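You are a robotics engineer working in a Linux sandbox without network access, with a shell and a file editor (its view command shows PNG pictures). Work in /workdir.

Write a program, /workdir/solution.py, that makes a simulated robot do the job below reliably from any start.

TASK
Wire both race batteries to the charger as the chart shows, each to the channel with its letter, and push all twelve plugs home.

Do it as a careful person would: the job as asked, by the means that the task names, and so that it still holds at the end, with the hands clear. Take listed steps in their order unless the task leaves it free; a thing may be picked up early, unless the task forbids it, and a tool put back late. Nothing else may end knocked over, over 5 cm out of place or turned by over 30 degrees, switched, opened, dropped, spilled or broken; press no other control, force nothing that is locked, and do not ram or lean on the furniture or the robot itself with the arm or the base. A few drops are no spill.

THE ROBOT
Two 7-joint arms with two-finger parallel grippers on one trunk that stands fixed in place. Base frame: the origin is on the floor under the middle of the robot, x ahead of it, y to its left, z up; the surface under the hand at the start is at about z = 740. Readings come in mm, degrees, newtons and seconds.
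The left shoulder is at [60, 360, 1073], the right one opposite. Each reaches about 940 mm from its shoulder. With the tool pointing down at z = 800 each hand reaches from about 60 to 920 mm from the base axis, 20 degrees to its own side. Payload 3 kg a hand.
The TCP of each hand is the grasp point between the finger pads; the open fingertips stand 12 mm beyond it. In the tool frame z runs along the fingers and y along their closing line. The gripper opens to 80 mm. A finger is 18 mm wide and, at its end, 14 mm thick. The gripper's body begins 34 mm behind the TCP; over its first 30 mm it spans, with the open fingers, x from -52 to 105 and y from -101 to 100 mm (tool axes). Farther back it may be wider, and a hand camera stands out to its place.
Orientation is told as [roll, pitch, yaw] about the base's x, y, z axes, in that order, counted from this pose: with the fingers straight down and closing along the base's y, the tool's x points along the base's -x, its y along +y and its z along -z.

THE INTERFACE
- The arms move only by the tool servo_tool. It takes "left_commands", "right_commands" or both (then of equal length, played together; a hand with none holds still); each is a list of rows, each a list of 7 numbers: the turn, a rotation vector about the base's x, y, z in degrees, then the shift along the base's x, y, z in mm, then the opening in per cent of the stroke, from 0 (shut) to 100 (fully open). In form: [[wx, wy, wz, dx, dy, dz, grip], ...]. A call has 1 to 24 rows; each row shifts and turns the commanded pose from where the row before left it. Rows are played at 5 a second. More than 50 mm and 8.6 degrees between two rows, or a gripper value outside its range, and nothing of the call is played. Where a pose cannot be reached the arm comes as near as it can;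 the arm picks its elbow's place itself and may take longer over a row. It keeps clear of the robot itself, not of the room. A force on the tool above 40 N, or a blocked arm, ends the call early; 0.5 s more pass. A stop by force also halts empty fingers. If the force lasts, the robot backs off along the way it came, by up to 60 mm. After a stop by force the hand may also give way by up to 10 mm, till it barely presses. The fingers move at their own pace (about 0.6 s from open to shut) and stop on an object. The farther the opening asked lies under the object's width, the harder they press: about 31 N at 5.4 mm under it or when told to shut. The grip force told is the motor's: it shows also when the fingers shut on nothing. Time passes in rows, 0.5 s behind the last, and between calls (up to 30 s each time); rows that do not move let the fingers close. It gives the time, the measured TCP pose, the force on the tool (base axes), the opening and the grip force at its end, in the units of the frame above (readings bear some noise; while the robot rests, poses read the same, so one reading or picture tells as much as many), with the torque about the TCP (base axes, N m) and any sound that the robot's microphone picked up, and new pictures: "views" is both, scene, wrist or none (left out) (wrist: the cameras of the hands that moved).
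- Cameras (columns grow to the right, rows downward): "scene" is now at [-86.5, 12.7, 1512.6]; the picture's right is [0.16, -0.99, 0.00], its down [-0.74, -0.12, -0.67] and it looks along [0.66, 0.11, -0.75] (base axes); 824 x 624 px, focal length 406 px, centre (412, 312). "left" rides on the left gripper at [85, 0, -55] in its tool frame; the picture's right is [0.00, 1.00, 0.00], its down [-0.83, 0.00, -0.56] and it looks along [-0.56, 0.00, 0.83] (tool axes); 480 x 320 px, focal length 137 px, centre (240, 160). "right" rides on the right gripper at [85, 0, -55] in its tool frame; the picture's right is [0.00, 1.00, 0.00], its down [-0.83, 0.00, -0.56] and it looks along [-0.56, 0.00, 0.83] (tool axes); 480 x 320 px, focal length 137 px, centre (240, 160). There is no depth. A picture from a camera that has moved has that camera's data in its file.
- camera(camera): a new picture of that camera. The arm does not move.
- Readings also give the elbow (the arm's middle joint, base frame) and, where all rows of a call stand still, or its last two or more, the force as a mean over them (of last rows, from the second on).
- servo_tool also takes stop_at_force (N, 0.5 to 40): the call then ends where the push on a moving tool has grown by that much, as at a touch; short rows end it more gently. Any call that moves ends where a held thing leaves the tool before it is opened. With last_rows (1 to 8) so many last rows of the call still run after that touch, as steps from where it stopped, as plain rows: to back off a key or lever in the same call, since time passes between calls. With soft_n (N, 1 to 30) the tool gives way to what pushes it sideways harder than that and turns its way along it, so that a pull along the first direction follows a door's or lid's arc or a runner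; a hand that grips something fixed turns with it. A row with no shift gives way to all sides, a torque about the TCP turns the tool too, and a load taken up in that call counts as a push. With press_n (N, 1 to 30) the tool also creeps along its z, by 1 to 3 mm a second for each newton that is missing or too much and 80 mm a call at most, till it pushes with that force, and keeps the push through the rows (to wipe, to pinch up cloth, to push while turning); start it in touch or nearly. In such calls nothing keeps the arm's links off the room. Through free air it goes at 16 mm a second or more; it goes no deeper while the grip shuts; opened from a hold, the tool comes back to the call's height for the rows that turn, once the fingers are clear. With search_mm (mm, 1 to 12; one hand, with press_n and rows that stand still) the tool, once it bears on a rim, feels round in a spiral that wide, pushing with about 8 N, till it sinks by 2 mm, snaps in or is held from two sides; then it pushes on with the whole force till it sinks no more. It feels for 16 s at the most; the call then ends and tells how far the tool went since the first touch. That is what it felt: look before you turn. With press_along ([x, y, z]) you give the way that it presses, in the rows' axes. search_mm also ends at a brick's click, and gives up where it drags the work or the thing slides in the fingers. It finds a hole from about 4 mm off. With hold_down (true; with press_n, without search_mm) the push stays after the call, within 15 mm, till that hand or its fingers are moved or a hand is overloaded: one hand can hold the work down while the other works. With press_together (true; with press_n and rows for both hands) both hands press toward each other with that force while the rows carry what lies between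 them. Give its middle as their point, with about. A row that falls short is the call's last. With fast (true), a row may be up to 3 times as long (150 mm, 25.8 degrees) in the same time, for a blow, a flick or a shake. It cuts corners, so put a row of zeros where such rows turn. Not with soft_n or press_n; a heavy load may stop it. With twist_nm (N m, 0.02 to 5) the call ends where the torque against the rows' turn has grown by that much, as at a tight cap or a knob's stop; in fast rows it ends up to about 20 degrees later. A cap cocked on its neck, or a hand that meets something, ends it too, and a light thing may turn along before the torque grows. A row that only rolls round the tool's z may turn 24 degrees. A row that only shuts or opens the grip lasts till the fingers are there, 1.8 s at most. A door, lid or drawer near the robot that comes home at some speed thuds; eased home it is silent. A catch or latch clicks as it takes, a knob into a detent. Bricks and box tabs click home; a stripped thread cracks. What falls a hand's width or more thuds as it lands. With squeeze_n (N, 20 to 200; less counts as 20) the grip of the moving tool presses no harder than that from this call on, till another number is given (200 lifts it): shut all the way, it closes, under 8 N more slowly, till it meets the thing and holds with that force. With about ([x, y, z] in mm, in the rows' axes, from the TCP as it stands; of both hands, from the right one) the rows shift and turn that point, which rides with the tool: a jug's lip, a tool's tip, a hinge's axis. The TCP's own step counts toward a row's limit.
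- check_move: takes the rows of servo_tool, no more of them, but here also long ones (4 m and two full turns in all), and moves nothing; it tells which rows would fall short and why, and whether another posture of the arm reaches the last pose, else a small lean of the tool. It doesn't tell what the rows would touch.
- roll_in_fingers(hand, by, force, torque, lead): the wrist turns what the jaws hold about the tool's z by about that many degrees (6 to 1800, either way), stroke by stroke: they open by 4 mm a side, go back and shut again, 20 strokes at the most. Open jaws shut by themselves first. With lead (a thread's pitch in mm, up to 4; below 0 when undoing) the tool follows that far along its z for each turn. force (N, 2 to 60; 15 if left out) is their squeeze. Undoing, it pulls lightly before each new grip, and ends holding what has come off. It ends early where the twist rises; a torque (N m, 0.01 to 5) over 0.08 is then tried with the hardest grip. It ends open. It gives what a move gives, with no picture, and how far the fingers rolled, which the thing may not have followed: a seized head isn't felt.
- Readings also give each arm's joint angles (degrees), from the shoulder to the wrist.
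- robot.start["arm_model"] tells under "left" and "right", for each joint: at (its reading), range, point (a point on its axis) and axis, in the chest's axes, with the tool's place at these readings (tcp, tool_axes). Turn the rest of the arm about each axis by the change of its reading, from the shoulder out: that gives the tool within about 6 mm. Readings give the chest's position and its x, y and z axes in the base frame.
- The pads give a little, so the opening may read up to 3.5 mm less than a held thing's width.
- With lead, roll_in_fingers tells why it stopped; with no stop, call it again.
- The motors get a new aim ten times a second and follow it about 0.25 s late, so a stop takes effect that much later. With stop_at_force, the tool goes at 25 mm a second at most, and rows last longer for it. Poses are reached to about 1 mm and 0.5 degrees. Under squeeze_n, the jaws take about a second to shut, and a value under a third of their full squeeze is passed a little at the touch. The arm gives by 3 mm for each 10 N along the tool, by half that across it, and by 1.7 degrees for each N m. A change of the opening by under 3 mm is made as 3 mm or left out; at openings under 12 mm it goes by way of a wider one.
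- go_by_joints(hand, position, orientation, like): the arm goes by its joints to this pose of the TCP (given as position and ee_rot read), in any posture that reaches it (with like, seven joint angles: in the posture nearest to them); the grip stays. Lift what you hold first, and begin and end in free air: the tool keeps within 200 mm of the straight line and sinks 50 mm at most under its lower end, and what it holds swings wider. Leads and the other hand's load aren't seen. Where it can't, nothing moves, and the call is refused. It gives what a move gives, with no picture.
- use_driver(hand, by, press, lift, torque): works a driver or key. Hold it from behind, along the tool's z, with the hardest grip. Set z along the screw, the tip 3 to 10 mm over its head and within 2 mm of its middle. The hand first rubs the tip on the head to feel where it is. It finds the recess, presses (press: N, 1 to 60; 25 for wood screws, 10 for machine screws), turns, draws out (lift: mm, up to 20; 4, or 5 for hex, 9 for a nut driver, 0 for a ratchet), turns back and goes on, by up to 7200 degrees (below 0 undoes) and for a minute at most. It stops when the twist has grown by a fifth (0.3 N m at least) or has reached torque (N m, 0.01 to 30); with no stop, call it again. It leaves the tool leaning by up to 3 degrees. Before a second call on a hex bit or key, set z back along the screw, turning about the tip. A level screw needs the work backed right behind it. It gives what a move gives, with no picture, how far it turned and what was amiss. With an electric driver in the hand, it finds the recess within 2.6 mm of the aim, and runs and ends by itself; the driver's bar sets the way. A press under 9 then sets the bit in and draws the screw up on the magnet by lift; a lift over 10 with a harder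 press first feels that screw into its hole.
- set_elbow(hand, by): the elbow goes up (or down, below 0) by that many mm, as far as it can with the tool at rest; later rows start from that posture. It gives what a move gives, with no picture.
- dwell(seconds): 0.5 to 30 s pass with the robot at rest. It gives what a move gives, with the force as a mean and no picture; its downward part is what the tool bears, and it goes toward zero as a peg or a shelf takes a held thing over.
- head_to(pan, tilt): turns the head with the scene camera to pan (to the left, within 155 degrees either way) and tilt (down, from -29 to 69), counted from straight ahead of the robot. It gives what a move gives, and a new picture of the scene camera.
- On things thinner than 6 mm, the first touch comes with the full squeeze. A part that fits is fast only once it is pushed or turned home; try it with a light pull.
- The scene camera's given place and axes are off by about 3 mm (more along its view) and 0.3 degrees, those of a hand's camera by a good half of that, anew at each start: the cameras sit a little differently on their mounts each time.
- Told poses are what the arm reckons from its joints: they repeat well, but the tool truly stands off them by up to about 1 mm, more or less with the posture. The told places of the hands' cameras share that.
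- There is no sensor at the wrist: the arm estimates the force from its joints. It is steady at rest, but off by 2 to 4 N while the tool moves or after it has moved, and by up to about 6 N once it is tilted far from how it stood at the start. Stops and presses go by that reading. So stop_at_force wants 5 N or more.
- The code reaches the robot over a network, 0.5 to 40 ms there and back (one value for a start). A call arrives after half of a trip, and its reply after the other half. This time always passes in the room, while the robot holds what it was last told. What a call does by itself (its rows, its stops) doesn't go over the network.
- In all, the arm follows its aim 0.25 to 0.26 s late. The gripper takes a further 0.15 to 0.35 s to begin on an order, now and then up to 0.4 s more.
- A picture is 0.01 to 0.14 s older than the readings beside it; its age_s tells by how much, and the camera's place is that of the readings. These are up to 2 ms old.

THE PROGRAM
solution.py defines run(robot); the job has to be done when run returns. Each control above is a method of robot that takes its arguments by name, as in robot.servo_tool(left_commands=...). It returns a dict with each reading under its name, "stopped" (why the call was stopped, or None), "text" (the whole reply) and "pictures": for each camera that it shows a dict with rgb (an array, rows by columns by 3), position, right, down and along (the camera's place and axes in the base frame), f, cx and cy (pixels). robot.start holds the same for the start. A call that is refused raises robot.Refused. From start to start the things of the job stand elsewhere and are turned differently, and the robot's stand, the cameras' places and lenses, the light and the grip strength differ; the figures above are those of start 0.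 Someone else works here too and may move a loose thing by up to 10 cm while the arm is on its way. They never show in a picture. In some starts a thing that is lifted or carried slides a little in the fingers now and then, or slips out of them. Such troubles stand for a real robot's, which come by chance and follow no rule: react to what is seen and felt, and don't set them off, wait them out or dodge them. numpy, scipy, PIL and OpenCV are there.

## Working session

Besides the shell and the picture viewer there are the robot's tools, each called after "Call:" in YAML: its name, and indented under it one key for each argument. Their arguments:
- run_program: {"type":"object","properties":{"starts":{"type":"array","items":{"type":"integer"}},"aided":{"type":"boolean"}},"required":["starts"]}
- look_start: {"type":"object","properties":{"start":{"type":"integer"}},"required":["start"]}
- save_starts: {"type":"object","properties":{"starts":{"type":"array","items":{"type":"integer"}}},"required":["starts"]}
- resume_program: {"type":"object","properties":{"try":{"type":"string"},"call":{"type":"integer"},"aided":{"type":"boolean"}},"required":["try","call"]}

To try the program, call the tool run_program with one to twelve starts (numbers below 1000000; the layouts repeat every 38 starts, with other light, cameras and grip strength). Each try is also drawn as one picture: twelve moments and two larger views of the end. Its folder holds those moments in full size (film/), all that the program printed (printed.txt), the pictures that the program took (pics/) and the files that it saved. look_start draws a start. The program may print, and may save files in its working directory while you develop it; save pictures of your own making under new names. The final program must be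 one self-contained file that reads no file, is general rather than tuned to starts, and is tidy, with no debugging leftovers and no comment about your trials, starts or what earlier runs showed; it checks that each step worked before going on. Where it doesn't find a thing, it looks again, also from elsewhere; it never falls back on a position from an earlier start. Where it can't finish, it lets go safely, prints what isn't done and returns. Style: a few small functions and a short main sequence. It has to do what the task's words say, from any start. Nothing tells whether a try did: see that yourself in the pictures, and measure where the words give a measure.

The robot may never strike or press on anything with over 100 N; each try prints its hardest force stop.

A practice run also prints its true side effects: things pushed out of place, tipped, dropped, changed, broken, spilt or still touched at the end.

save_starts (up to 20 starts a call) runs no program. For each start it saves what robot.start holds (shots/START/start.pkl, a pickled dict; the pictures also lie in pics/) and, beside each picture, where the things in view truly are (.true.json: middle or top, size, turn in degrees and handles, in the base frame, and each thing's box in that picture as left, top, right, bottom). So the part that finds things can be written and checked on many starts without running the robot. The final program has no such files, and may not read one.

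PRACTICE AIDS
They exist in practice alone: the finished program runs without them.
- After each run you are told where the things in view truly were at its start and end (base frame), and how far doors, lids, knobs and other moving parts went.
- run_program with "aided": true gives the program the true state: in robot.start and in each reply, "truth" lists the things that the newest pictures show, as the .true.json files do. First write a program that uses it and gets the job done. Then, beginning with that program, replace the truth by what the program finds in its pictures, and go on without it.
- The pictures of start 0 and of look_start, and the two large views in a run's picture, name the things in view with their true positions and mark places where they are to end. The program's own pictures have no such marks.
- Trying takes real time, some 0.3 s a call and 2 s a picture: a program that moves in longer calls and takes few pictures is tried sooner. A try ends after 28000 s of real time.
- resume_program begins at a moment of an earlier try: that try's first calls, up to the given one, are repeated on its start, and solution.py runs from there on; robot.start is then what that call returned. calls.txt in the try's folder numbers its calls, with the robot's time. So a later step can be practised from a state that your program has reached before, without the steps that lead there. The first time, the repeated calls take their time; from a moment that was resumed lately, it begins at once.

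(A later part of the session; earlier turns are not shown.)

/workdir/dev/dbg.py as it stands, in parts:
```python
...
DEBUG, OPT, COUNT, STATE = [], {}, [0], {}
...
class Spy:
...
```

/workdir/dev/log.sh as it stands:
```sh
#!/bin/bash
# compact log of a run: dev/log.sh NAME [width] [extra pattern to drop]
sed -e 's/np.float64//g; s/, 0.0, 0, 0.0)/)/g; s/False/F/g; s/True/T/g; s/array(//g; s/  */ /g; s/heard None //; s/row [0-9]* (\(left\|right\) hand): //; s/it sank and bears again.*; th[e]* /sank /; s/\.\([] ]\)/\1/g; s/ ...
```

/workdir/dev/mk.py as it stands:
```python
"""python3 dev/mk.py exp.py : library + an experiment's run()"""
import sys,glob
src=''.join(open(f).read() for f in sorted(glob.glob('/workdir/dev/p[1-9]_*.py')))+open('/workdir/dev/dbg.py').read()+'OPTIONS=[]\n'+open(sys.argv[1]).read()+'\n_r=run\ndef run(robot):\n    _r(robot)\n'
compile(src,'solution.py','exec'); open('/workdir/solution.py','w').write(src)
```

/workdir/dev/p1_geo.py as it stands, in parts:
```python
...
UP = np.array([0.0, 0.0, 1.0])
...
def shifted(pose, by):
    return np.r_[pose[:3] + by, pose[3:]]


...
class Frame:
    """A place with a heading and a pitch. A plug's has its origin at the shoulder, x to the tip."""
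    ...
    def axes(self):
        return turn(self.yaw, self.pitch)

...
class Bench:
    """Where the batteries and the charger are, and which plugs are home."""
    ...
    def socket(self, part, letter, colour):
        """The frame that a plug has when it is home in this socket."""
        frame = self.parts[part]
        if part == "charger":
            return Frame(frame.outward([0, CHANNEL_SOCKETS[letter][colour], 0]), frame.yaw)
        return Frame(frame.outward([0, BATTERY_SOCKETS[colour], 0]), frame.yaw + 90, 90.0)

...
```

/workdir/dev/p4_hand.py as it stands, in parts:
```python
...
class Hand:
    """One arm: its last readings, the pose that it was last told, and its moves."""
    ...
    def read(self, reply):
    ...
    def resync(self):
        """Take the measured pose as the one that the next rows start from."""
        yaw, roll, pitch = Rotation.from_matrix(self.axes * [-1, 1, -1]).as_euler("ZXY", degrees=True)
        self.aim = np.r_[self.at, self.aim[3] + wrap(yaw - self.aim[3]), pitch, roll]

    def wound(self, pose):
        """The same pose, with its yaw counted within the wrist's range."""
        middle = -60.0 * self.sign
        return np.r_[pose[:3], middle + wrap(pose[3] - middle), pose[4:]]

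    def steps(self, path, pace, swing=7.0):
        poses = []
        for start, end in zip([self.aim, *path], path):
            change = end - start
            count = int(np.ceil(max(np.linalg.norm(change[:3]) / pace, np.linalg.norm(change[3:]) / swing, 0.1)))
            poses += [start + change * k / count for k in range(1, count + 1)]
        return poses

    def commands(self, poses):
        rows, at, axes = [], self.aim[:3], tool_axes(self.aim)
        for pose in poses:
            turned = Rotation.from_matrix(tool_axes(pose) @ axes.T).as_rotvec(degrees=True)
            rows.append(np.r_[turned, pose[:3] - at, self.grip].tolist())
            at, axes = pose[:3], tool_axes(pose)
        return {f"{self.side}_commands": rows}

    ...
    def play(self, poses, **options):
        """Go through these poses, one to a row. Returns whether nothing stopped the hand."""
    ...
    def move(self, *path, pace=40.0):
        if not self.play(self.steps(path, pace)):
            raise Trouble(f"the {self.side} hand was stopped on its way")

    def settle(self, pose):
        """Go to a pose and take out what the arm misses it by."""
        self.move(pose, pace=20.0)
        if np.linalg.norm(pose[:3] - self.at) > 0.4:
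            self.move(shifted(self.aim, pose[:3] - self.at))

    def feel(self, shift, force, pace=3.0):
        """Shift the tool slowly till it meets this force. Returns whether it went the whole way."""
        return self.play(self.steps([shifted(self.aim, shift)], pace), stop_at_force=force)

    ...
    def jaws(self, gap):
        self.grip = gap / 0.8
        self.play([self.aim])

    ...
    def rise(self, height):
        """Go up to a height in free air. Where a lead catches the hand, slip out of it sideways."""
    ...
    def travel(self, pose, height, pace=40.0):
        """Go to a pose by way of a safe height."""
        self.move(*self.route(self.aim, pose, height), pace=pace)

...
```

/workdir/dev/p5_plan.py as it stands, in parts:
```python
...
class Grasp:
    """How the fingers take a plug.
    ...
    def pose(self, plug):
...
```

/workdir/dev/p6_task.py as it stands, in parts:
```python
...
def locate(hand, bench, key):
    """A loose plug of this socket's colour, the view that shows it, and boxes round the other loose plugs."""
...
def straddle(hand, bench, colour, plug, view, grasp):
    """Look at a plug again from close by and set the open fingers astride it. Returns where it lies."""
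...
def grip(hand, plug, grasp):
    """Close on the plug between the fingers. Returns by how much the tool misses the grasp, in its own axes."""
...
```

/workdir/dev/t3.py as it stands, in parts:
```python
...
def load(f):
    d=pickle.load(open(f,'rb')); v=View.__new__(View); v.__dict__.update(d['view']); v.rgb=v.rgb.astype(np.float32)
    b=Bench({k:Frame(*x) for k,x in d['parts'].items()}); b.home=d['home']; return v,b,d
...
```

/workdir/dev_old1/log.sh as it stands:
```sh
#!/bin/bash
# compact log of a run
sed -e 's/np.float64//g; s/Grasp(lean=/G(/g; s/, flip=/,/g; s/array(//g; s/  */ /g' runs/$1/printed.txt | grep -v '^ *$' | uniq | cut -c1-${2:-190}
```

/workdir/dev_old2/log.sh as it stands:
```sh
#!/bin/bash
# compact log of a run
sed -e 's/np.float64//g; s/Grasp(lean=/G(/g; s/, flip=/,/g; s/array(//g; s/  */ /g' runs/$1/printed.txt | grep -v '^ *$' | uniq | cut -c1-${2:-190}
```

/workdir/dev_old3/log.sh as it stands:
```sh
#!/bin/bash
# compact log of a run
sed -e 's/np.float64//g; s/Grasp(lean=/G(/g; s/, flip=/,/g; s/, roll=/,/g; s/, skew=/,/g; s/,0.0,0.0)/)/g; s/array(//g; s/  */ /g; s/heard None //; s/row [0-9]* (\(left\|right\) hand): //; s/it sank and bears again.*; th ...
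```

View /workdir/v/a.jpg

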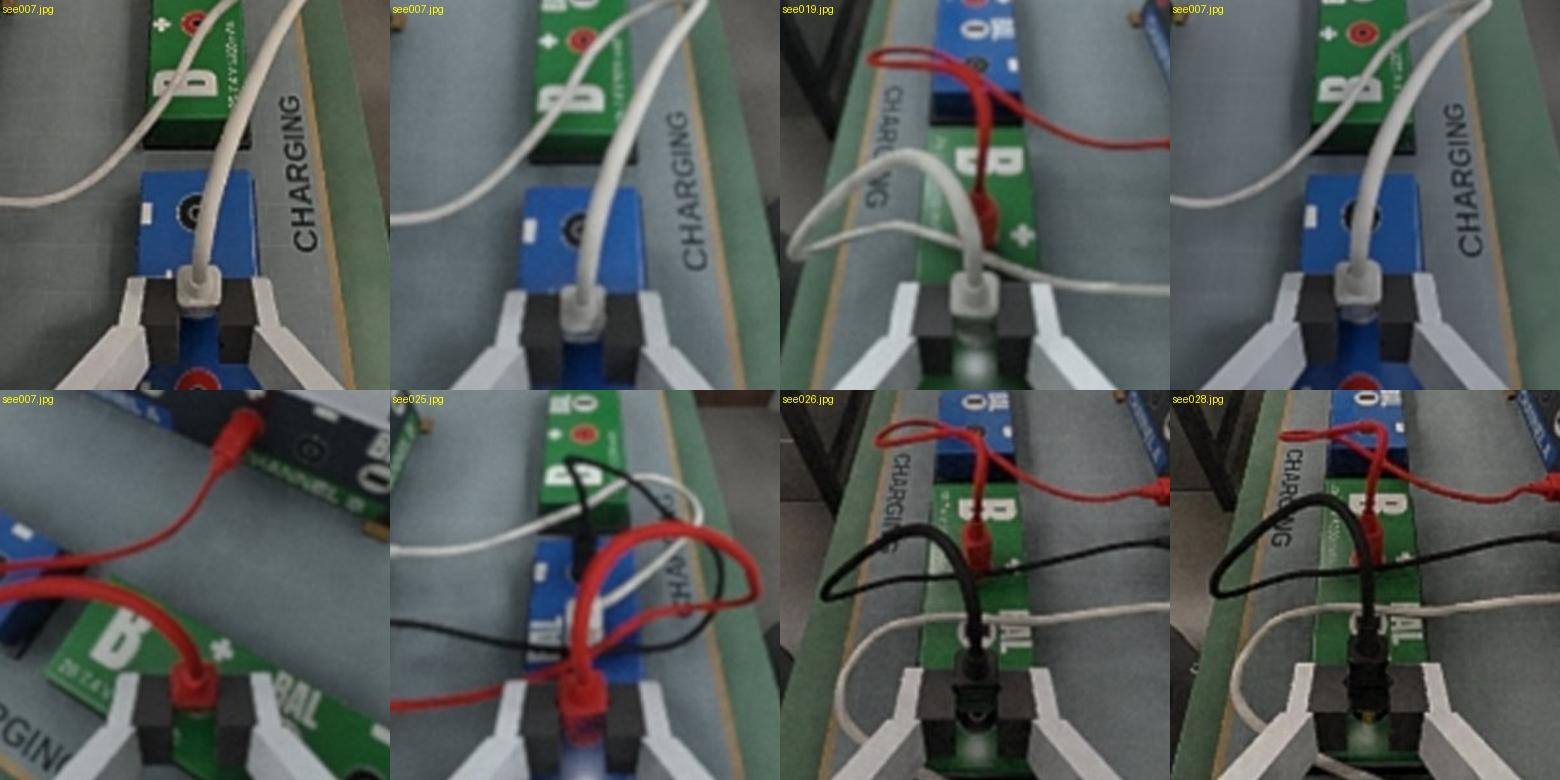

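```bash
cd /workdir; grep -n "hold" runs/019_start[1-8]/printed.txt | sed 's/runs.019_//; s/.printed.txt//; s/  */ /g' | awk '{printf "%s; ", $0} END{print ""}' | cut -c1-1800; sed -n '/gripped 170.2/,/pushed 194.7/p' runs/019_start5/printed.txt | sed 's/  */ /g' | cut -c1-150; sed -n '/gripped/,/pushed/p' runs/019_start1/printed.txt | sed 's/  */ /g' | cut -c1-150 | head -24
```

```text
start1:11: hold 53.1 [-6. -1.6 18.9]; start1:44: hold 151.6 [-5.9 -1.2 15.1]; start1:70: hold 250.6 [-7.2 -0.8 20. ]; start2:9: hold 53.5 [-4.5 2.2 13.3]; start2:54: hold 167.2 [-4.9 2.3 15.4]; start2:94: hold 334.1 [-3.7 -1. 13.9]; start3:9: hold 55.2 [-5.5 -1.4 13.3]; start3:74: hold 258.3 [-6.4 -4.4 16.5]; start3:118: hold 414.4 [-6.6 -2.2 14.9]; start4:9: hold 56.5 [-1.4 -1.8 14.9]; start4:79: hold 301.7 [-7.1 2.7 13.7]; start5:9: hold 56.2 [-4.3 0.3 13.4]; start5:40: hold 181.9 [-3.1 -0.2 13.4]; start5:79: hold 263.1 [-7.8 -2. 14.7]; start6:9: hold 54.3 [-3.3 0.4 13.4]; start6:51: hold 169.2 [-8.7 3.5 17.7]; start6:75: hold 306.1 [-5.3 0.9 16. ]; start7:9: hold 55.8 [-5.3 -0.6 17.6]; start7:53: hold 182.5 [-5.4 -1.9 18.9]; start7:87: hold 282.4 [-5.2 -0.5 15.9]; start8:9: hold 57.4 [-6. 1.9 17.2]; start8:68: hold 186.6 [-2. -0.8 14. ]; start8:95: hold 329.4 [-4.9 3. 20.4]; start8:151:black plug of B: the fingers do not hold the plug squarely (gap 0.0 mm); 
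 gripped 170.2 11.1 [ 0.6 -0. 0.6]
 see#11 177.2 
 held: truth-want [ 2. 0. -1.] tilt 93 yaw -90.0
 hold 181.9 [-3.1 -0.2 13.4]
 entered 185.3 depth 6.9 [-7.1 -0.2 -0.4]
 step [-7.1 -0.2 -0.5] [-6.3 2.4 0.2]
 step [-6.9 -0.3 -0.5] [-10.6 3.2 2.6]
 step [-6.5 -0.3 -0.5] [-13.4 4.3 2.8]
 step [-5.9 -0.3 -0.7] [-14.4 3. 2.1]
 step [-4.3 -0.6 -0.6] [-14.4 2. 2.4]
 step [-2.5 -0.7 -0.4] [-14. 1.5 2.1]
 step [-1.1 -1. -0.4] [-13.2 2.1 1.4]
 step [ 1.2 -1.1 -0.7] [-13.6 0.4 2.4]
 step [ 1.5 -1.4 -0.5] [-17.6 1.3 4.7]
 step [ 3.5 -1.3 -0.7] [-14.9 1.1 2.6]
 step [ 4.6 -1.4 -0.5] [-15.4 0.6 1.7]
 step [ 6.1 -1.3 -0.6] [-16.3 2. 3.3]
 pushed 194.7 False [ 6.1 -1.4 -0.7] 11.1
 gripped 42.7 11.2 [-0.1 0. 0.4]
 ! left 46.7 heard thud [684.5 -6.8 832.3] [ 1.6 -1. -1. ]
 ! left 47.8 heard thud, thud [684.1 -6.5 787.5] [ 1.5 -0.6 -0.1]
 see#3 49.4 
 held: truth-want [ 1. -0. -0.] tilt 91 yaw -89.0
 hold 53.1 [-6. -1.6 18.9]
 entered 55.9 depth 2.1 [-5.9 0.1 -0.6]
 searched 72.8 depth 3.1 [-5. 7.3 5.5] [-8. -0.2 -3.8]
 step [-5. 7.2 5.7] [-10.6 -0.2 -2.9]
 step [-3.7 6.7 6.1] [-10.4 0. -3.5]
 step [-1.6 6.3 6.4] [-12.4 0.5 -1. ]
 step [-1.1 6.1 6.6] [-13.9 -0.3 -2. ]
 step [0.6 6. 6.8] [-13.1 -1.1 -3.9]
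 step [3.2 5.9 6.8] [-11.5 -2.3 -1.5]
 step [3.4 5.8 6.8] [-14.7 -1.4 -1.4]
 step [4.8 5.6 6.9] [-14.1 -0.1 -0.3]
 step [6.4 5.2 7. ] [-14.8 0.4 -0.7]
 pushed 79.8 False [6.5 5. 7.3] 11.2
 gripped 141.6 10.2 [-0.6 -0. -2.5]
 see#11 147.7 
 held: truth-want [ 1. -0. 4.] tilt 100 yaw 160.0
 hold 151.6 [-5.9 -1.2 15.1]
 entered 153.8 depth -1.3 [-9.3 0.9 -1.1]
 searched 170.7 depth -0.1 [-8.1 2. 0.5] [-6.8 -1.9 2.9]
```

```bash
cd /workdir; grep -n " 17[5-9]\.\| 18[0-2]\." runs/019_start5/calls.txt | tr '\n' ';'; cat > dev/e10.py <<'E'
def run(robot):
    robot.start=robot.dwell(seconds=0.5); h=Hand(robot,"left"); g=Hand(robot,'right'); g.grip=0.0; h.grip=0.0
    def both(tag):
        r=robot.dwell(seconds=0.5); h.read(r); g.read(r)
        print(tag,h.clock,'h',(h.at-h0).round(1),(h.force-hf).round(1),'g',(g.at-g0).round(1),(g.aim[:3]-g0).round(1),(g.force-gf).round(1),h.clicked,flush=True)
    h0,g0,hf,gf=h.at,g.at,h.force,g.force
    g.feel(-16*UP,5.0,pace=1.5); both('touch')
    for d in (3,2,2,2,2,2):
        g.play(g.steps([shifted(g.aim,-d*UP)],1.0)); both('down')
        if (g.force-gf)[2]>26: break
    axis=h.axes[:,0]*-1
    h.move(shifted(h.aim,7*UP),pace=5.)
    h.feel(8*axis,6.,pace=1.2); both('rim')
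    for k in range(9):
        h.play([shifted(h.aim,1.5*axis)]); both('push')
        if (h.force-hf)@axis<-31: break
E
python3 dev/mk.py dev/e10.py
```

```text
97:97 175.8 s servo_tool;98:98 176.5 s servo_tool;99:99 177.2 s servo_tool;100:100 177.2 s camera;101:101 179.2 s servo_tool;102:102 181.0 s servo_tool;103:103 181.9 s servo_tool;
```

Call:
resume_program:
  try: "019_start5"
  call: 99
  aided: true

```text
start 5: the program ran to its end; ended at 213 s after 36 calls; force stops 0; side effects: duo minus lead a x is still touched; picture: runs/026_start5/film.png
truly, at the start (base frame, mm): red lead middle [650.0, 284.0, 752.0]; red plug middle [629.0, 191.0, 754.0], turned -180.0 degrees; red plug middle [671.0, 191.0, 754.0], turned 180.0 degrees; white lead middle [748.0, 284.0, 752.0]; white plug middle [727.0, 194.0, 754.0], turned -180.0 degrees; white plug middle [769.0, 194.0, 754.0], turned 180.0 degrees; black lead middle [846.0, 284.0, 752.0]; black plug middle [825.0, 190.0, 754.0], turned -180.0 degrees; black plug middle [867.0, 190.0, 754.0], turned 180.0 degrees; black lead middle [651.0, -332.0, 752.0]; black plug middle [629.0, -238.0, 754.0], turned 0.0 degrees; black plug middle [671.0, -239.0, 754.0], turned 0.0 degrees; red lead middle [748.0, -332.0, 752.0]; red plug middle [727.0, -239.0, 754.0], turned 0.0 degrees; red plug middle [769.0, -239.0, 754.0], turned 0.0 degrees; white lead middle [846.0, -332.0, 752.0]
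truly, at the end (base frame, mm): red lead middle [655.0, 283.0, 752.0]; red plug middle [654.0, 191.0, 756.0], turned -168.0 degrees; red plug middle [669.0, 189.0, 754.0], turned 177.0 degrees; white lead middle [670.0, -19.0, 810.0]; white plug middle [772.0, 3.0, 781.0], turned -90.0 degrees; white plug middle [666.0, 39.0, 787.0], turned -1.0 degrees; black lead middle [697.0, 106.0, 770.0]; black plug middle [805.0, 160.0, 754.0], turned -74.0 degrees; black lead middle [649.0, -330.0, 752.0]; black plug middle [632.0, -238.0, 754.0], turned -2.0 degrees; black plug middle [669.0, -236.0, 754.0], turned -1.0 degrees; red lead middle [733.0, -325.0, 752.0]; red plug middle [698.0, -235.0, 754.0], turned 8.0 degrees; red plug middle [752.0, -229.0, 754.0], turned 0.0 degrees; white lead middle [836.0, -324.0, 752.0]; white plug middle [809.0, -236.0, 754.0], turned 4.0 degrees
touch 181.3 h [0. 0. 0.] [-0.2 -0.1 -0.2] g [ 0.1 -0.4 -7.3] [ 0.  -0.5 -7.3] [-0.2 -0.4  1.5] False
down 183.5 h [-0.1  0.   0.2] [ 0.  -0.1 -0.2] g [ 0.2 -0.5 -7.3] [  0.   -0.5 -10.3] [-3.3 -0.9  7.9] False
down 185.4 h [-0.2  0.   0.3] [-0.2 -0.3  0. ] g [ 0.4 -0.6 -7.3] [  0.   -0.5 -12.3] [-1.1  0.2  9.3] False
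down 187.3 h [-0.2  0.   0.3] [ 0.2  0.2 -0.4] g [ 0.5 -0.8 -7.3] [  0.   -0.5 -14.3] [-4.1 -2.2 13.9] False
down 189.3 h [-0.3  0.   0.4] [-0.1  0.  -0.4] g [ 0.5 -0.9 -7.3] [  0.   -0.5 -16.3] [-4.1 -1.8 16. ] False
down 191.2 h [-0.1  0.   0.4] [ 0.   0.  -0.8] g [ 0.6 -0.9 -7.4] [  0.   -0.5 -18.3] [-8.9 -5.4 25.1] False
down 193.1 h [-0.3  0.   0.6] [-0.3 -0.4 -0.8] g [ 0.6 -0.9 -7.4] [  0.   -0.5 -20.3] [-7.9 -3.1 23.6] False
rim 197.8 h [ 6.2 -0.5  6.6] [-3.2  1.2  1.8] g [ 1.7 -1.  -7.2] [  0.   -0.5 -20.3] [-2.4 -2.1  6.3] False
push 199.6 h [ 6.3 -0.6  6.5] [-6.   2.4  2.2] g [ 1.6 -0.8 -7.2] [  0.   -0.5 -20.3] [-3.6 -2.2  6. ] False
push 201.3 h [ 6.4 -0.7  6.4] [-9.8  3.2  3.8] g [ 1.4 -0.8 -7.2] [  0.   -0.5 -20.3] [-1.6 -0.7  4. ] False
push 203.0 h [ 7.  -0.7  6.3] [-15.5   2.6   4.9] g [ 1.4 -0.8 -7.2] [  0.   -0.5 -20.3] [-2.4 -1.5  5.2] False
push 204.8 h [ 7.8 -1.   6.1] [-13.5   1.7   1.4] g [ 1.4 -0.8 -7.2] [  0.   -0.5 -20.3] [-1.3 -0.6  3.1] False
push 206.5 h [ 9.8 -1.3  6.2] [-12.6   2.1   1.9] g [ 1.4 -0.8 -7.2] [  0.   -0.5 -20.3] [-1.  -0.7  3. ] False
push 208.2 h [10.6 -1.3  5.8] [-13.9   1.2   1.1] g [ 1.4 -0.7 -7.2] [  0.   -0.5 -20.3] [-0.4 -0.1  1.5] False
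push 210.0 h [12.7 -1.5  5.5] [-15.6   1.2   1.9] g [ 1.4 -0.8 -7.2] [  0.   -0.5 -20.3] [-1.1 -0.8  2.9] False
push 211.7 h [13.6 -1.7  5.2] [-15.7   0.9   2. ] g [ 1.4 -0.8 -7.2] [  0.   -0.5 -20.3] [-1.9 -0.9  3.8] False
push 213.4 h [15.4 -1.7  5.4] [-14.8   0.1   1.5] g [ 1.4 -0.8 -7.2] [  0.   -0.5 -20.3] [-0.3 -0.5  3.2] False
```

```bash
cd /workdir; python3 - <<'E'
s=open('dev/e10.py').read()
a=s.index("    for d in (3,2"); b=s.index("    axis=")
s=s[:a]+"""    r=robot.servo_tool(**g.commands([g.aim]*3),press_n=22.,press_along=[0.,0.,-1.],hold_down=True); print(r['stopped'],r['text'][:300]); g.read(r); g.resync(); both('held')
"""+s[b:]+"""    h.move(shifted(h.aim,-15*axis),pace=5.); both('back')
    g.resync(); g.play([shifted(g.aim,10*UP),shifted(g.aim,25*UP)]); both('up')
"""
open('dev/e10.py','w').write(s)
E
python3 dev/mk.py dev/e10.py
```

```text
(no output)
```

Call:
resume_program:
  try: "019_start5"
  call: 99
  aided: true

```text
start 5: the program ran to its end; ended at 208 s after 30 calls; force stops 1, the hardest at 40 N; side effects: duo minus lead a x is still touched; picture: runs/027_start5/film.png
truly, at the start (base frame, mm): red lead middle [650.0, 284.0, 752.0]; red plug middle [629.0, 191.0, 754.0], turned -180.0 degrees; red plug middle [671.0, 191.0, 754.0], turned 180.0 degrees; white lead middle [748.0, 284.0, 752.0]; white plug middle [727.0, 194.0, 754.0], turned -180.0 degrees; white plug middle [769.0, 194.0, 754.0], turned 180.0 degrees; black lead middle [846.0, 284.0, 752.0]; black plug middle [825.0, 190.0, 754.0], turned -180.0 degrees; black plug middle [867.0, 190.0, 754.0], turned 180.0 degrees; black lead middle [651.0, -332.0, 752.0]; black plug middle [629.0, -238.0, 754.0], turned 0.0 degrees; black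 plug middle [671.0, -239.0, 754.0], turned 0.0 degrees; red lead middle [748.0, -332.0, 752.0]; red plug middle [727.0, -239.0, 754.0], turned 0.0 degrees; red plug middle [769.0, -239.0, 754.0], turned 0.0 degrees; white lead middle [846.0, -332.0, 752.0]
truly, at the end (base frame, mm): red lead middle [651.0, 282.0, 752.0]; red plug middle [649.0, 190.0, 756.0], turned -169.0 degrees; red plug middle [664.0, 189.0, 754.0], turned 177.0 degrees; white lead middle [666.0, -19.0, 810.0]; white plug middle [767.0, 3.0, 781.0], turned -90.0 degrees; white plug middle [662.0, 39.0, 787.0], turned -1.0 degrees; black lead middle [685.0, 107.0, 768.0]; black plug middle [747.0, 36.0, 786.0], turned -90.0 degrees; black plug middle [796.0, 157.0, 754.0], turned -76.0 degrees; black lead middle [648.0, -331.0, 752.0]; black plug middle [629.0, -239.0, 754.0], turned -1.0 degrees; black plug middle [666.0, -236.0, 754.0], turned -1.0 degrees; red lead middle [732.0, -325.0, 752.0]; red plug middle [696.0, -235.0, 754.0], turned 9.0 degrees; red plug middle [750.0, -229.0, 754.0], turned 0.0 degrees; white lead middle [835.0, -323.0, 752.0]
touch 181.3 h [0. 0. 0.] [-0.2 -0.1 -0.2] g [ 0.1 -0.4 -7.3] [ 0.  -0.5 -7.3] [-0.2 -0.4  1.5] False
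None clock: 182.4
left_position: [740.9, 35.7, 788.8]
left_ee_rot: [0.2, -0.2, -0.3]
left_wrist_force: [0.0, -1.4, -0.4]
left_mean force: [0.11, -1.3, -0.23]
left_torque: [0.03, -0.05, 0.01]
left_finger_gap: 11.1
left_gripper_force: 37.2
left_joint angles: [26.9, 58.8, -2.0, 69.2, 1.9, 51.9, 24.4]
left_e
held 183.5 h [-0.2  0.1  0.6] [ 0.1 -0.3 -0.7] g [ 0.8 -0.4 -7.4] [ 0.8 -0.3 -7.4] [-10.3  -3.2  25.1] False
rim 188.2 h [6.2 0.3 6.6] [-2.  -0.4  0. ] g [ 0.9 -0.4 -7.4] [ 0.8 -0.3 -7.4] [-2.1  3.6 14.9] False
push 189.9 h [6.3 0.3 6.6] [-4.   0.2 -0.2] g [ 1.  -0.5 -7.4] [ 0.8 -0.3 -7.4] [-1.1  3.5 13.6] False
push 191.7 h [6.4 0.2 6.6] [-7.6  0.6  0.6] g [ 1.  -0.5 -7.4] [ 0.8 -0.3 -7.4] [-1.   3.4 12.8] False
push 193.4 h [6.7 0.  6.5] [-13.6   3.6   2.7] g [ 1.2 -0.6 -7.4] [ 0.8 -0.3 -7.4] [-6.5 -2.1 22.4] False
  ! left 194.3 heard None row 1 (right hand): the force on the tool passed its limit at 40 N (the re [748.3  35.2 794.1] [-2.7 -0.5  1.6]
push 195.3 h [ 7.2 -0.4  6. ] [-3.3  0.4  2.2] g [ 1.7 -1.2 -7.3] [ 0.8 -0.3 -7.4] [-0.4 -0.5  3.3] False
push 197.0 h [ 7.4 -0.5  6. ] [-6.6  1.4  1.9] g [ 1.7 -1.1 -7.4] [ 0.8 -0.3 -7.4] [-1.5 -1.   5.5] False
push 198.8 h [ 7.5 -0.6  5.9] [-10.6   2.5   2.9] g [ 1.6 -1.1 -7.4] [ 0.8 -0.3 -7.4] [-1.2 -0.5  5.1] False
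push 200.5 h [ 8.9 -1.1  5.4] [-14.1   1.6   2.6] g [ 2.2 -1.2 -7.3] [ 0.8 -0.3 -7.4] [-0.7 -1.   2.9] False
push 202.2 h [ 9.6 -1.2  5.3] [-15.9   1.6   3.2] g [ 2.1 -1.1 -7.3] [ 0.8 -0.3 -7.4] [-0.6 -0.8  2.8] False
push 204.0 h [10.7 -1.6  5.2] [-15.    0.8   2.4] g [ 2.1 -1.2 -7.3] [ 0.8 -0.3 -7.4] [-0.6 -0.7  2.7] False
back 206.1 h [0.8 0.2 5.7] [ 0.4  0.3 -0.6] g [ 2.4 -1.1 -7.3] [ 0.8 -0.3 -7.4] [-0.8 -0.6  3.6] False
up 208.1 h [0.9 0.2 5.7] [ 0.1  0.4 -0.6] g [ 2.2 -1.4 16. ] [ 2.4 -1.1 17.7] [-1.3 -0.8  0.1] False
```

```bash
cd /workdir; cat > dev/e10.py <<'E'
def run(robot):
    robot.start=robot.dwell(seconds=0.5); h=Hand(robot,"left"); g=Hand(robot,'right'); g.grip=0.0; h.grip=0.0
    def both(tag,r=None):
        if r: h.read(r); g.read(r)
        print(tag,h.clock,'h',(h.at-h0).round(1),(h.force-hf).round(1),'g',(g.at-g0).round(1),(g.force-gf).round(1),h.clicked,flush=True)
    h0,g0,hf,gf=h.at,g.at,h.force,g.force
    axis=h.axes[:,0]*-1
    h.move(shifted(h.aim,7*UP),pace=5.)
    h.feel(8*axis,6.,pace=1.2); both('rim')
    g.feel(-16*UP,5.0,pace=1.5); both('touch')
    for d in (7,2,2,2):
        g.play(g.steps([shifted(g.aim,-d*UP)],1.0)); both('down')
        if (g.force-gf)[2]>17: break
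    h.resync()
    for k in range(12):
        to=shifted(h.aim,1.5*axis)
        r=robot.servo_tool(**h.commands([to]),**g.commands([g.aim])); h.aim=to; both('push',r)
        if r['stopped']: print(r['stopped']); break
        if (h.force-hf)@axis<-31: break
    h.move(shifted(h.aim,-15*axis),pace=5.); both('back')
    g.resync(); g.play([shifted(g.aim,10*UP),shifted(g.aim,25*UP)]); both('up')
E
python3 dev/mk.py dev/e10.py; grep -h "passed its limit" runs/*/printed.txt | cut -c1-420 | sort -u -k8 | head -3
```

```text
  ! left 181.8 heard None row 3 (left hand): the force on the tool passed its limit at 40 N (the rea [627.5  56.8 789.1] [ 0.5 -1.1 -1.9]
  ! left 331.3 heard None row 4 (left hand): the force on the tool passed its limit at 40 N (the rea [777.4 185.7 765.6] [1.  0.  0.6]
  ! right 496.5 heard None row 3 (right hand): the force on the tool passed its limit at 40 N (the re [ 656.6 -103.6  778.4] [ 1.6  2.4 -0.6]
```

Call:
resume_program:
  try: "019_start5"
  call: 99

```text
start 5: the program ran to its end; ended at 198 s after 21 calls; force stops 0; side effects: duo minus lead a x is still touched; picture: runs/028_start5/film.png
truly, at the start (base frame, mm): red lead middle [650.0, 284.0, 752.0]; red plug middle [629.0, 191.0, 754.0], turned -180.0 degrees; red plug middle [671.0, 191.0, 754.0], turned 180.0 degrees; white lead middle [748.0, 284.0, 752.0]; white plug middle [727.0, 194.0, 754.0], turned -180.0 degrees; white plug middle [769.0, 194.0, 754.0], turned 180.0 degrees; black lead middle [846.0, 284.0, 752.0]; black plug middle [825.0, 190.0, 754.0], turned -180.0 degrees; black plug middle [867.0, 190.0, 754.0], turned 180.0 degrees; black lead middle [651.0, -332.0, 752.0]; black plug middle [629.0, -238.0, 754.0], turned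 0.0 degrees; black plug middle [671.0, -239.0, 754.0], turned 0.0 degrees; red lead middle [748.0, -332.0, 752.0]; red plug middle [727.0, -239.0, 754.0], turned 0.0 degrees; red plug middle [769.0, -239.0, 754.0], turned 0.0 degrees; white lead middle [846.0, -332.0, 752.0]
truly, at the end (base frame, mm): red lead middle [658.0, 283.0, 752.0]; red plug middle [656.0, 191.0, 756.0], turned -169.0 degrees; red plug middle [672.0, 190.0, 754.0], turned 177.0 degrees; white lead middle [672.0, -19.0, 809.0]; white plug middle [774.0, 3.0, 781.0], turned -90.0 degrees; white plug middle [669.0, 40.0, 787.0], turned -1.0 degrees; black lead middle [695.0, 108.0, 768.0]; black plug middle [755.0, 36.0, 787.0], turned -90.0 degrees; black plug middle [806.0, 158.0, 754.0], turned -76.0 degrees; black lead middle [650.0, -330.0, 752.0]; black plug middle [633.0, -237.0, 754.0], turned -3.0 degrees; black plug middle [670.0, -236.0, 754.0], turned -1.0 degrees; red lead middle [734.0, -326.0, 752.0]; red plug middle [699.0, -235.0, 754.0], turned 8.0 degrees; red plug middle [753.0, -230.0, 754.0], turned 0.0 degrees; white lead middle [837.0, -324.0, 752.0]
rim 181.1 h [6.  0.  6.5] [-1.5  0.4  0. ] g [0. 0. 0.] [0. 0. 0.] False
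touch 181.1 h [6.  0.  6.5] [-1.5  0.4  0. ] g [ 0.2 -0.6 -7.5] [-1.  -0.5  1.7] False
down 181.1 h [6.  0.  6.5] [-1.5  0.4  0. ] g [ 0.6 -0.6 -7.5] [-1.7  1.7  7.7] False
down 181.1 h [6.  0.  6.5] [-1.5  0.4  0. ] g [ 0.5 -0.7 -7.5] [-0.2  2.2  9.5] False
down 181.1 h [6.  0.  6.5] [-1.5  0.4  0. ] g [ 0.5 -0.7 -7.5] [-5.6 -0.4 17.5] False
push 187.7 h [ 6.1 -0.2  7.6] [-3.3 -0.5  0.1] g [ 0.6 -0.7 -7.6] [-2.2  3.  11.1] False
push 188.4 h [ 6.3 -0.3  7.5] [-9.8  1.9  4. ] g [ 0.5 -0.8 -7.5] [-4.2 -0.6 18. ] False
push 189.2 h [ 6.4 -0.4  7.5] [-12.1   2.4   3. ] g [ 0.5 -0.9 -7.5] [-4.3 -0.7 18. ] False
push 189.9 h [ 6.5 -0.5  7.4] [-17.2   4.5   6.7] g [ 0.4 -1.  -7.5] [-6.3 -3.9 22.5] False
push 190.6 h [ 7.9 -0.9  6.9] [-18.4   2.8   2.9] g [ 1.4 -1.2 -7.4] [ 1.1  1.1 10.1] False
push 191.3 h [ 8.4 -1.1  6.9] [-18.9   3.3   3.1] g [ 1.7 -1.4 -7.4] [-2.6 -1.8 15.8] False
push 192.0 h [10.5 -1.5  6.3] [-18.5   3.6   5. ] g [ 2.5 -1.9 -7.2] [ 1.4 -1.3 15.4] False
push 192.8 h [10.7 -1.5  6.2] [-20.8   3.    5.9] g [ 2.4 -1.9 -7.2] [-1.3 -2.7 17.3] False
push 193.5 h [13.3 -1.8  5.9] [-20.1   1.4   4.2] g [ 3.7 -2.2 -7.3] [ 4.5 -1.1 14.8] False
push 194.2 h [13.5 -1.8  6. ] [-24.5   2.8   3.7] g [ 3.3 -2.2 -7.3] [ 2.4 -2.  16.7] False
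push 194.9 h [15.4 -2.2  5.9] [-20.6   3.    3.9] g [ 3.9 -2.5 -7.3] [ 5.2 -1.1 15.1] False
push 195.7 h [17.8 -2.2  5.9] [-22.2   2.2   4. ] g [ 4.5 -2.6 -7.2] [10.7  1.6 12.6] False
back 196.8 h [9.3 0.1 6.7] [0.5 1.3 0.5] g [ 4.5 -2.6 -7.2] [10.7  1.6 12.6] False
up 196.8 h [9.3 0.1 6.7] [0.5 1.3 0.5] g [0.1 0.3 6.1] [ 0.7  0.9 -0.4] False
```

```bash
cd /workdir; grep -n " 8[4-9]\.\| 9[0-9]\." runs/019_start7/calls.txt | cut -d: -f2 | tr '\n' ';'; cat >> dev/dbg.py <<'E'
def restore(robot, pkl, side):
    """hand, bench from a saved view"""
    d = pickle.load(open('/workdir/runs/' + pkl, 'rb')); robot.start = robot.dwell(seconds=0.5)
    bench = STATE['bench'] = Bench({k: Frame(*v) for k, v in d['parts'].items()}, set(d['home']))
    h = Hand(robot, side); h.aim = h.wound(h.aim); at, axes = d['view']['told']
    h.mount[:] = np.r_[(d['view']['at'] - at) @ axes, Rotation.from_matrix(axes.T @ d['view']['axes']).as_rotvec(degrees=True)]
    return h, bench
def truth(robot, side, name):
    return [(t['centre'], t['yaw'], t['tilt']) for t in robot.camera(camera=side)['truth'] if t['name'] == name]
E
cat > dev/e10.py <<'E'
def run(robot):
    robot=Spy(robot); h,b=restore(robot,'019_start7/see005.pkl','left'); key=('A','A','white')
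    s=b.socket(*key); h.grip=0
    for g in (Grasp(28,back=3),Grasp(20)):
        seat=g.pose(Frame(s.at+[0,-63,0],s.yaw,87.0))
        h.travel(shifted(seat,16*UP),b.safe); h.settle(shifted(seat,16*UP)); h.feel(-30*UP,6.,pace=1.2); h.resync()
        print('bump',g,(h.at-seat[:3]).round(1),flush=True); h.rise(b.safe)
    plug,view,clutter=locate(h,b,key); g=Grasp(28,skew=-10,back=3)
    print('lying',truth(robot,'left','white plug'))
    plug=straddle(h,b,'white',plug,view,g); print('astride',truth(robot,'left','white plug'))
    grip(h,plug,g); print('closed',h.at,truth(robot,'left','white plug'))
    h.move(shifted(h.aim,70*UP),pace=25.); print('lifted',h.at,h.aim,truth(robot,'left','white plug'))
    seat=replace(g,skew=0).pose(Frame(s.at,s.yaw,87.0))
    h.move(shifted(seat,60*UP),pace=25.); print('over',truth(robot,'left','white plug'))
    h.settle(shifted(seat,14*UP)); print('before',truth(robot,'left','white plug'),s.at); h.resync(); print(h.aim,seat)
E
python3 dev/mk.py dev/e10.py
```

```text
52 84.2 s servo_tool;53 84.2 s camera;54 88.0 s servo_tool;55 88.7 s servo_tool;56 88.7 s camera;57 90.5 s check_move;58 95.2 s servo_tool;59 96.0 s servo_tool;60 96.0 s camera;61 97.6 s servo_tool;62 98.4 s servo_tool;63 99.9 s servo_tool;
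```

Call:
resume_program:
  try: "019_start7"
  call: 53
  aided: true

```text
start 7: the program ran to its end; ended at 133 s after 31 calls; force stops 0; side effects: duo balance lead a y is still touched; picture: runs/029_start7/film.png
truly, at the start (base frame, mm): red lead middle [598.0, 373.0, 752.0]; red plug middle [578.0, 279.0, 754.0], turned 180.0 degrees; red plug middle [620.0, 279.0, 754.0], turned 180.0 degrees; white lead middle [697.0, 373.0, 752.0]; white plug middle [676.0, 282.0, 754.0], turned 180.0 degrees; white plug middle [718.0, 282.0, 754.0], turned 180.0 degrees; black lead middle [794.0, 372.0, 752.0]; black plug middle [774.0, 279.0, 754.0], turned 180.0 degrees; black plug middle [816.0, 279.0, 754.0], turned 180.0 degrees; black lead middle [598.0, -244.0, 752.0]; black plug middle [577.0, -150.0, 754.0], turned 0.0 degrees; black plug middle [619.0, -150.0, 754.0], turned 0.0 degrees; red lead middle [696.0, -244.0, 752.0]; red plug middle [675.0, -150.0, 754.0], turned 0.0 degrees; red plug middle [717.0, -150.0, 754.0], turned 0.0 degrees; white lead middle [794.0, -244.0, 752.0]
truly, at the end (base frame, mm): red lead middle [599.0, 373.0, 752.0]; red plug middle [578.0, 279.0, 754.0], turned 180.0 degrees; white lead middle [609.0, 70.0, 815.0]; white plug middle [709.0, 93.0, 781.0], turned -93.0 degrees; white plug middle [605.0, 130.0, 800.0], turned 0.0 degrees; black lead middle [598.0, -244.0, 752.0]; black plug middle [577.0, -150.0, 754.0], turned 0.0 degrees; black plug middle [619.0, -150.0, 754.0], turned 0.0 degrees; red lead middle [696.0, -244.0, 752.0]; red plug middle [675.0, -150.0, 754.0], turned 0.0 degrees; red plug middle [717.0, -150.0, 754.0], turned 0.0 degrees; white lead middle [794.0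, -244.0, 752.0]; white plug middle [773.0, -153.0, 754.0], turned 0.0 degrees; white plug middle [815.0, -153.0, 754.0], turned 0.0 degrees; blue race battery middle [605.0, 146.0, 761.0], turned -90.0 degrees; charging board middle [697.0, 64.0, 748.0], turned -90.0 degrees
bump Grasp(lean=28, flip=False, roll=0.0, skew=0.0, back=3) [ 0.3 -0.3  3.9]
bump Grasp(lean=20, flip=False, roll=0.0, skew=0.0, back=0.0) [ 0.6 -0.8 14.6]
  see#1 114.3 r 0.80 (-112 216 5) h-90 p0 e(-0 2 0) | r 0.90 (-70 216 5) h-90 p0 e(0 2 0) | b 0.66 (125 215 5) h-89 p-0 e(-1 1 0) | b 0.66 (83 215 6) h-90 p0 e(-1 1 0) | w 0.92 (10 194 5) h9 p0 e(-1 0 0)
lying [([709.0, 94.0, 781.0], -96.0, 90), ([701.0, 259.0, 754.0], -81.0, 90)]
  see#2 121.3 w 0.66 (10 195 6) h9 p-0 e(-1 0 0)
astride [([709.0, 94.0, 781.0], -96.0, 90), ([701.0, 259.0, 754.0], -81.0, 90)]
   gripped 125.9 10.9 [ 0.4  0.  -0.1]
closed [692.1 260.1 764.4] [([709.0, 94.0, 781.0], -96.0, 90), ([700.0, 259.0, 756.0], -92.0, 92)]
lifted [691.8 260.  833.8] [692.4 261.3 834.1  -1.  -28.    0. ] [([709.0, 94.0, 781.0], -96.0, 90), ([700.0, 259.0, 826.0], -92.0, 92)]
over [([709.0, 94.0, 781.0], -95.0, 90), ([605.0, 130.0, 846.0], 0.0, 6)]
before [([709.0, 93.0, 781.0], -93.0, 90), ([605.0, 130.0, 800.0], 0.0, 6)] [604.4 128.9 773.7]
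[604.3 138.  808.3  90.3  58.9   0.1] [604.4 138.2 794.3  90.1  59.    0. ]
```

```bash
cd /workdir; cat runs/029_start7/calls.txt | tail -16 | tr '\n' ';'; cat > dev/e10.py <<'E'
def run(robot):
    robot=Spy(robot); h,b=restore(robot,'019_start7/see005.pkl','left'); key=('A','A','white'); h.grip=0
    s=b.socket(*key); g=Grasp(28,back=3); T=lambda: truth(robot,'left','white plug')[1:]
    print('closed',h.at,T())
    h.jaws(15); print('open',h.gap,T()); h.jaws(0); print('again',h.gap,T())
    h.move(shifted(h.aim,70*UP),pace=25.)
    seat=g.pose(Frame(s.at,s.yaw,87.0))
    h.move(shifted(seat,60*UP),pace=25.); h.settle(shifted(seat,14*UP)); print('before',T(),s.at)
    rest=h.force; h.feel(-8*UP,9.,pace=1.2); print('entered',h.at-seat[:3])
    r=robot.servo_tool(**h.commands([h.aim]*3),press_n=9.,press_along=[0.,0.,-1.],search_mm=5.); h.read(r); h.resync(); print(h.clock,r['stopped'],h.at-seat[:3],h.force-rest,T())
    for k in range(6):
        h.play([shifted(h.aim,-1.5*UP)]); print('step',h.at-seat[:3],h.force-rest,h.clicked)
        if (h.force-rest)[2]>10 or h.at[2]-seat[2]<4.5: break
    h.resync(); h.move(h.aim); at=h.at-seat[:3]; h.jaws(19); print('released',T())
    seat2=Grasp(40).pose(Frame(s.at,s.yaw,90.0)); h.settle(shifted(seat2,at*[0,0,1])); print('steeper',T()); h.jaws(0); print('closed',h.gap,T())
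    for k in range(8):
        h.play([shifted(h.aim,-1.5*UP)]); print('step',h.at-seat2[:3],h.force-rest,h.clicked)
        if (h.force-rest)[2]>27 or h.clicked: break
E
python3 dev/mk.py dev/e10.py
```

```text
69 120.6 s servo_tool;70 121.3 s servo_tool;71 121.3 s camera;72 122.4 s servo_tool;73 123.2 s servo_tool;74 124.7 s servo_tool;75 124.7 s camera;76 125.9 s servo_tool;77 125.9 s camera;78 127.0 s servo_tool;79 127.1 s camera;80 131.2 s servo_tool;81 131.2 s camera;82 132.4 s servo_tool;83 133.3 s servo_tool;84 133.3 s camera;
```

Call:
resume_program:
  try: "029_start7"
  call: 76
  aided: true

```text
start 7: the program ran to its end; ended at 168 s after 30 calls; force stops 0; side effects: duo balance lead a y is still touched; picture: runs/030_start7/film.png
truly, at the start (base frame, mm): red lead middle [598.0, 373.0, 752.0]; red plug middle [578.0, 279.0, 754.0], turned 180.0 degrees; red plug middle [620.0, 279.0, 754.0], turned 180.0 degrees; white lead middle [697.0, 373.0, 752.0]; white plug middle [676.0, 282.0, 754.0], turned 180.0 degrees; white plug middle [718.0, 282.0, 754.0], turned 180.0 degrees; black lead middle [794.0, 372.0, 752.0]; black plug middle [774.0, 279.0, 754.0], turned 180.0 degrees; black plug middle [816.0, 279.0, 754.0], turned 180.0 degrees; black lead middle [598.0, -244.0, 752.0]; black plug middle [577.0, -150.0, 754.0], turned 0.0 degrees; black plug middle [619.0, -150.0, 754.0], turned 0.0 degrees; red lead middle [696.0, -244.0, 752.0]; red plug middle [675.0, -150.0, 754.0], turned 0.0 degrees; red plug middle [717.0, -150.0, 754.0], turned 0.0 degrees; white lead middle [794.0, -244.0, 752.0]
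truly, at the end (base frame, mm): red lead middle [598.0, 373.0, 752.0]; red plug middle [578.0, 279.0, 754.0], turned -180.0 degrees; white lead middle [609.0, 68.0, 811.0]; white plug middle [709.0, 92.0, 781.0], turned -89.0 degrees; white plug middle [605.0, 128.0, 787.0], turned -1.0 degrees; black lead middle [598.0, -244.0, 752.0]; black plug middle [577.0, -150.0, 754.0], turned 0.0 degrees; black plug middle [619.0, -150.0, 754.0], turned 0.0 degrees; red lead middle [696.0, -244.0, 752.0]; red plug middle [675.0, -150.0, 754.0], turned 0.0 degrees; red plug middle [717.0, -150.0, 754.0], turned 0.0 degrees; white lead middle [794.0, -244.0, 752.0]; white plug middle [773.0, -153.0, 754.0], turned 0.0 degrees; white plug middle [815.0, -153.0, 754.0], turned 0.0 degrees; blue race battery middle [605.0, 147.0, 761.0], turned -90.0 degrees; charging board middle [697.0, 64.0, 748.0], turned -90.0 degrees
closed [692.  260.3 764.1] [([700.0, 259.0, 756.0], -92.0, 92)]
open 14.9 [([702.0, 260.0, 755.0], -81.0, 90)]
again 10.9 [([702.0, 259.0, 755.0], -90.0, 89)]
before [([604.0, 129.0, 798.0], -6.0, 2)] [604.4 128.9 773.7]
entered [ 0.2  0.1 10.6]
155.8 None [0.5 1.  6.5] [-7.2 -8.1  8.1] [([605.0, 129.0, 791.0], 1.0, 1)]
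step [0.4 1.6 6.3] [-7.4 -8.2  8.9] False
step [0.4 2.1 6. ] [-7.3 -6.8 14.1] False
released [([603.0, 128.0, 792.0], -2.0, 6)]
steeper [([604.0, 127.0, 792.0], -1.0, 4)]
closed 10.9 [([605.0, 127.0, 792.0], -1.0, 4)]
step [-0.   0.2  5.9] [-1.3  0.4  4.5] False
step [0.1 0.4 5.6] [-2.6  0.4  8.2] False
step [-0.1  0.4  5.5] [-3.9  0.2  9. ] False
step [-0.1  0.4  5. ] [-4.5  0.1 10.5] False
step [0.1 0.3 4.5] [-4.9 -0.1 13.9] False
step [0.2 0.7 0.4] [-1.8  0.7  6.7] True
```

```bash
cd /workdir; f(){ sed -n "/entered $2/,/pushed $3/p" runs/019_start$1/printed.txt | grep -v "see#\|held" | sed 's/  */ /g; s/\[ /[/g; s/ step //' | cut -c1-100 | tr '\n' ';' | cut -c1-1100; echo; echo; }; f 8 110.0 141.0; f 2 104.4 122.7; f 6 354.3 363.8; f 7 121.8 139.8; dev/log.sh 019_start3 110 '^follow|unreach' | sed -n '8,30p'
```

```text
 entered 110.0 depth -1.2 [-0.3 -0.2 15.2]; searched 116.5 depth 6.2 [2.5 0. 7.8] [-0.8 1.9 1. ];[2.4 -0.1 7.7] [-1.4 1.2 7.7];[2.3 -0.1 7.7] [-1.1 1.4 10.5];[2.3 -0.1 7.7] [-1.6 1.5 14. ];[2.2 -0.1 7.6] [-1.3 1.8 19.4];[2.2 -0.1 7.4] [-3.8 1.1 21.4];[1.9 0.1 6.8] [-1. 1.7 23. ];[2. 0. 6.6] [-4.6 2.1 24.9];[1.9 -0.2 6.1] [-1.5 3.5 28.1]; pushed 123.1 False [2.2 -0.3 6.3] 11.2; entered 128.7 depth -0.7 [-0.2 0.1 14.7]; searched 134.4 depth 6.2 [1.3 -0.9 7.8] [-0.5 1.3 5.5];[1.2 -0.8 7.8] [-0.4 2.2 8.2];[1.1 -0.9 7.8] [0.5 2.2 11.3];[1.1 -0.9 7.6] [-1.3 2.1 15.1];[1.1 -1. 6.8] [-0.9 1. 18.6];[1. -1. 6.5] [-0.3 1.5 18.8];[0.9 -1. 5.5] [1.2 0. 20.6];[0.9 -1. 5. ] [-2.3 0.6 23.2];[0.7 -1. 1.1] [-2. 2. 18.3]; pushed 141.0 True [0.9 -0.9 1.2] 11.2;


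 entered 104.4 depth -0.9 [0.1 0.3 14.9]; searched 113.3 depth 5.7 [0.6 0.6 8.3] [-0.6 1.4 3.6];[0.6 0.3 8.5] [0.2 0. 3.1];[0.8 0.3 8.5] [-2.2 0. 5.6];[0.7 0.2 8.4] [-0.8 0.9 8.5];[0.8 0.2 8.3] [-2.6 -0.4 6.9];[0.8 0.2 8. ] [-4.5 -0.5 13.3];[0.8 0.2 7.4] [-5. -0.8 16.5];[0.8 0.1 7.2] [-3.4 -0.6 14.6];[1. 0. 6.5] [-4.4 -0.6 17.4];[1. 0. 6.] [-1.8 -0.6 14.1];[0.8 -0.2 6.2] [-4. -0.3 18.2]; short [585.9 -123.3 784.3 -150.3 56.4 0. ] [586.9 -124. 798.5] 0.4;[0.8 -0.2 6. ] [-4.5 -0.7 19.5];[1.3 -0.1 1.7] [-6.2 -0.2 19.9]; pushed 122.7 True [1.3 -0.1 1.7] 11.2;


 entered 354.3 depth 4.4 [0. -0. 9.6];[0. 0.7 8.4] [0.8 -1.6 -1.2];[0. 0.6 8.2] [0.3 -0.7 1.9];[0.3 0.4 7.9] [-1.2 -0.8 6.4];[0.3 0.4 7.9] [-2.2 -1.2 10.7];[0.3 0.3 7.7] [-3.5 -1.4 13.2];[0.2 0.5 7.2] [-3.3 -1.4 14.3];[0.1 0.1 6.7] [-1.4 -1.4 16.6];[0.3 -0.1 6.1] [-1.7 -0.3 17. ];[0.4 -0.1 5.8] [-5.7 -3.3 22.9];[0.1 -0.2 5.2] [-3.6 -1.5 24. ];[0.4 -0.2 4.2] [-3.1 -2.1 23.7];[0.2 -0.4 0.7] [-2.6 -3.4 23.7]; pushed 363.8 True [0.2 -0.1 1. ] 10.8;


 entered 121.8 depth -1.3 [0.2 0.5 9.3]; searched 133.2 depth 1.8 [-1. -3.5 6.2] [1.3 -0.6 -1.4];[-1. -3.5 6.2] [-0.3 0.1 2.4];[-0.9 -3.5 6.2] [-2.1 0.3 7.7];[-0.9 -3.4 6.1] [-2.6 0.7 10.4];[-0.6 -3.2 5.4] [-3.4 0.1 15. ];[-0.6 -2.8 3.1] [-0.4 0.6 12.4];[-0.6 -2.9 3. ] [-2.2 2. 15.9];[-0.6 -2.8 2.8] [-3.6 2.7 19.1];[-0.2 -3. 1.7] [-2.2 -0.7 20.8]; pushed 139.8 True [-0.2 -3. 1.8] 10.9;


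 pushed 71.1 T [0.7 -1.6 0.2] 11.3
follow 84.5 8 [1.4 -0.6 0 ] -0.1
 see#5 89.1 r 0.85 (-72 217 5) h-90 e(1 3 1) | r 0.69 (-114 216 5) h-90 e(1 2 1) | b 0.78 (124 217 5) h-89 e(1
plan ('A', 'A', 'white') (28, F, 0.0, -10, 3) [-86 73 46] [90 59 0] F
 see#6 96.3 w 0.47 (6 197 5) h10 p1 e(1 1 -0)
 gripped 100.2 11.3 [0.2 -0 -0.2]
 held: [-0 -1 2] tilt 6 yaw 2.0
 entered 110.6 depth 2.5 [0.3 0.6 5.5]
 searched 122.7 depth 6.3 [-2.2 -3.7 1.7] [0.4 1.9 3.2]
 pushed 129.3 F [-1.6 -3.9 0.9] 11.1
 held: [-0 -0 3] tilt 8 yaw 0.0
 held: [-1 0 3] tilt 8 yaw 0.0
 entered 135.7 depth 3.1 [-0.1 -0.1 4.9]
 searched 148.9 depth 6.5 [-0.1 -2.9 1.5] [1.9 -0.8 4.8]
 pushed 154.9 F [-0.5 -3.2 0.6] 11.1
 held: [-0 0 3] tilt 9 yaw 0.0
 held: [-0 0 3] tilt 8 yaw 0.0
white plug of A: the plug did not click home
follow 173.8 9 [-1 0.6 0 ] 0.1
 see#13 178.4 r 0.87 (-72 216 5) h-90 e(1 3 1) | r 0.71 (-113 216 5) h-90 e(1 2 1) | b 0.74 (124 216 5) h-90 e
plan ('A', 'A', 'white') (0, F, -8, 0, 0.0) [-2 212 17] [-0 0 -8] T
 see#14 185.9 w 0.54 (10 193 9) h21 p22 e(-0 1 -1)
 see#15 204.8 r 0.86 (-72 216 6) h-90 e(1 2 1) | r 0.74 (-113 216 5) h-90 e(1 2 1) | b 0.76 (124 215 5) h-90 e
```

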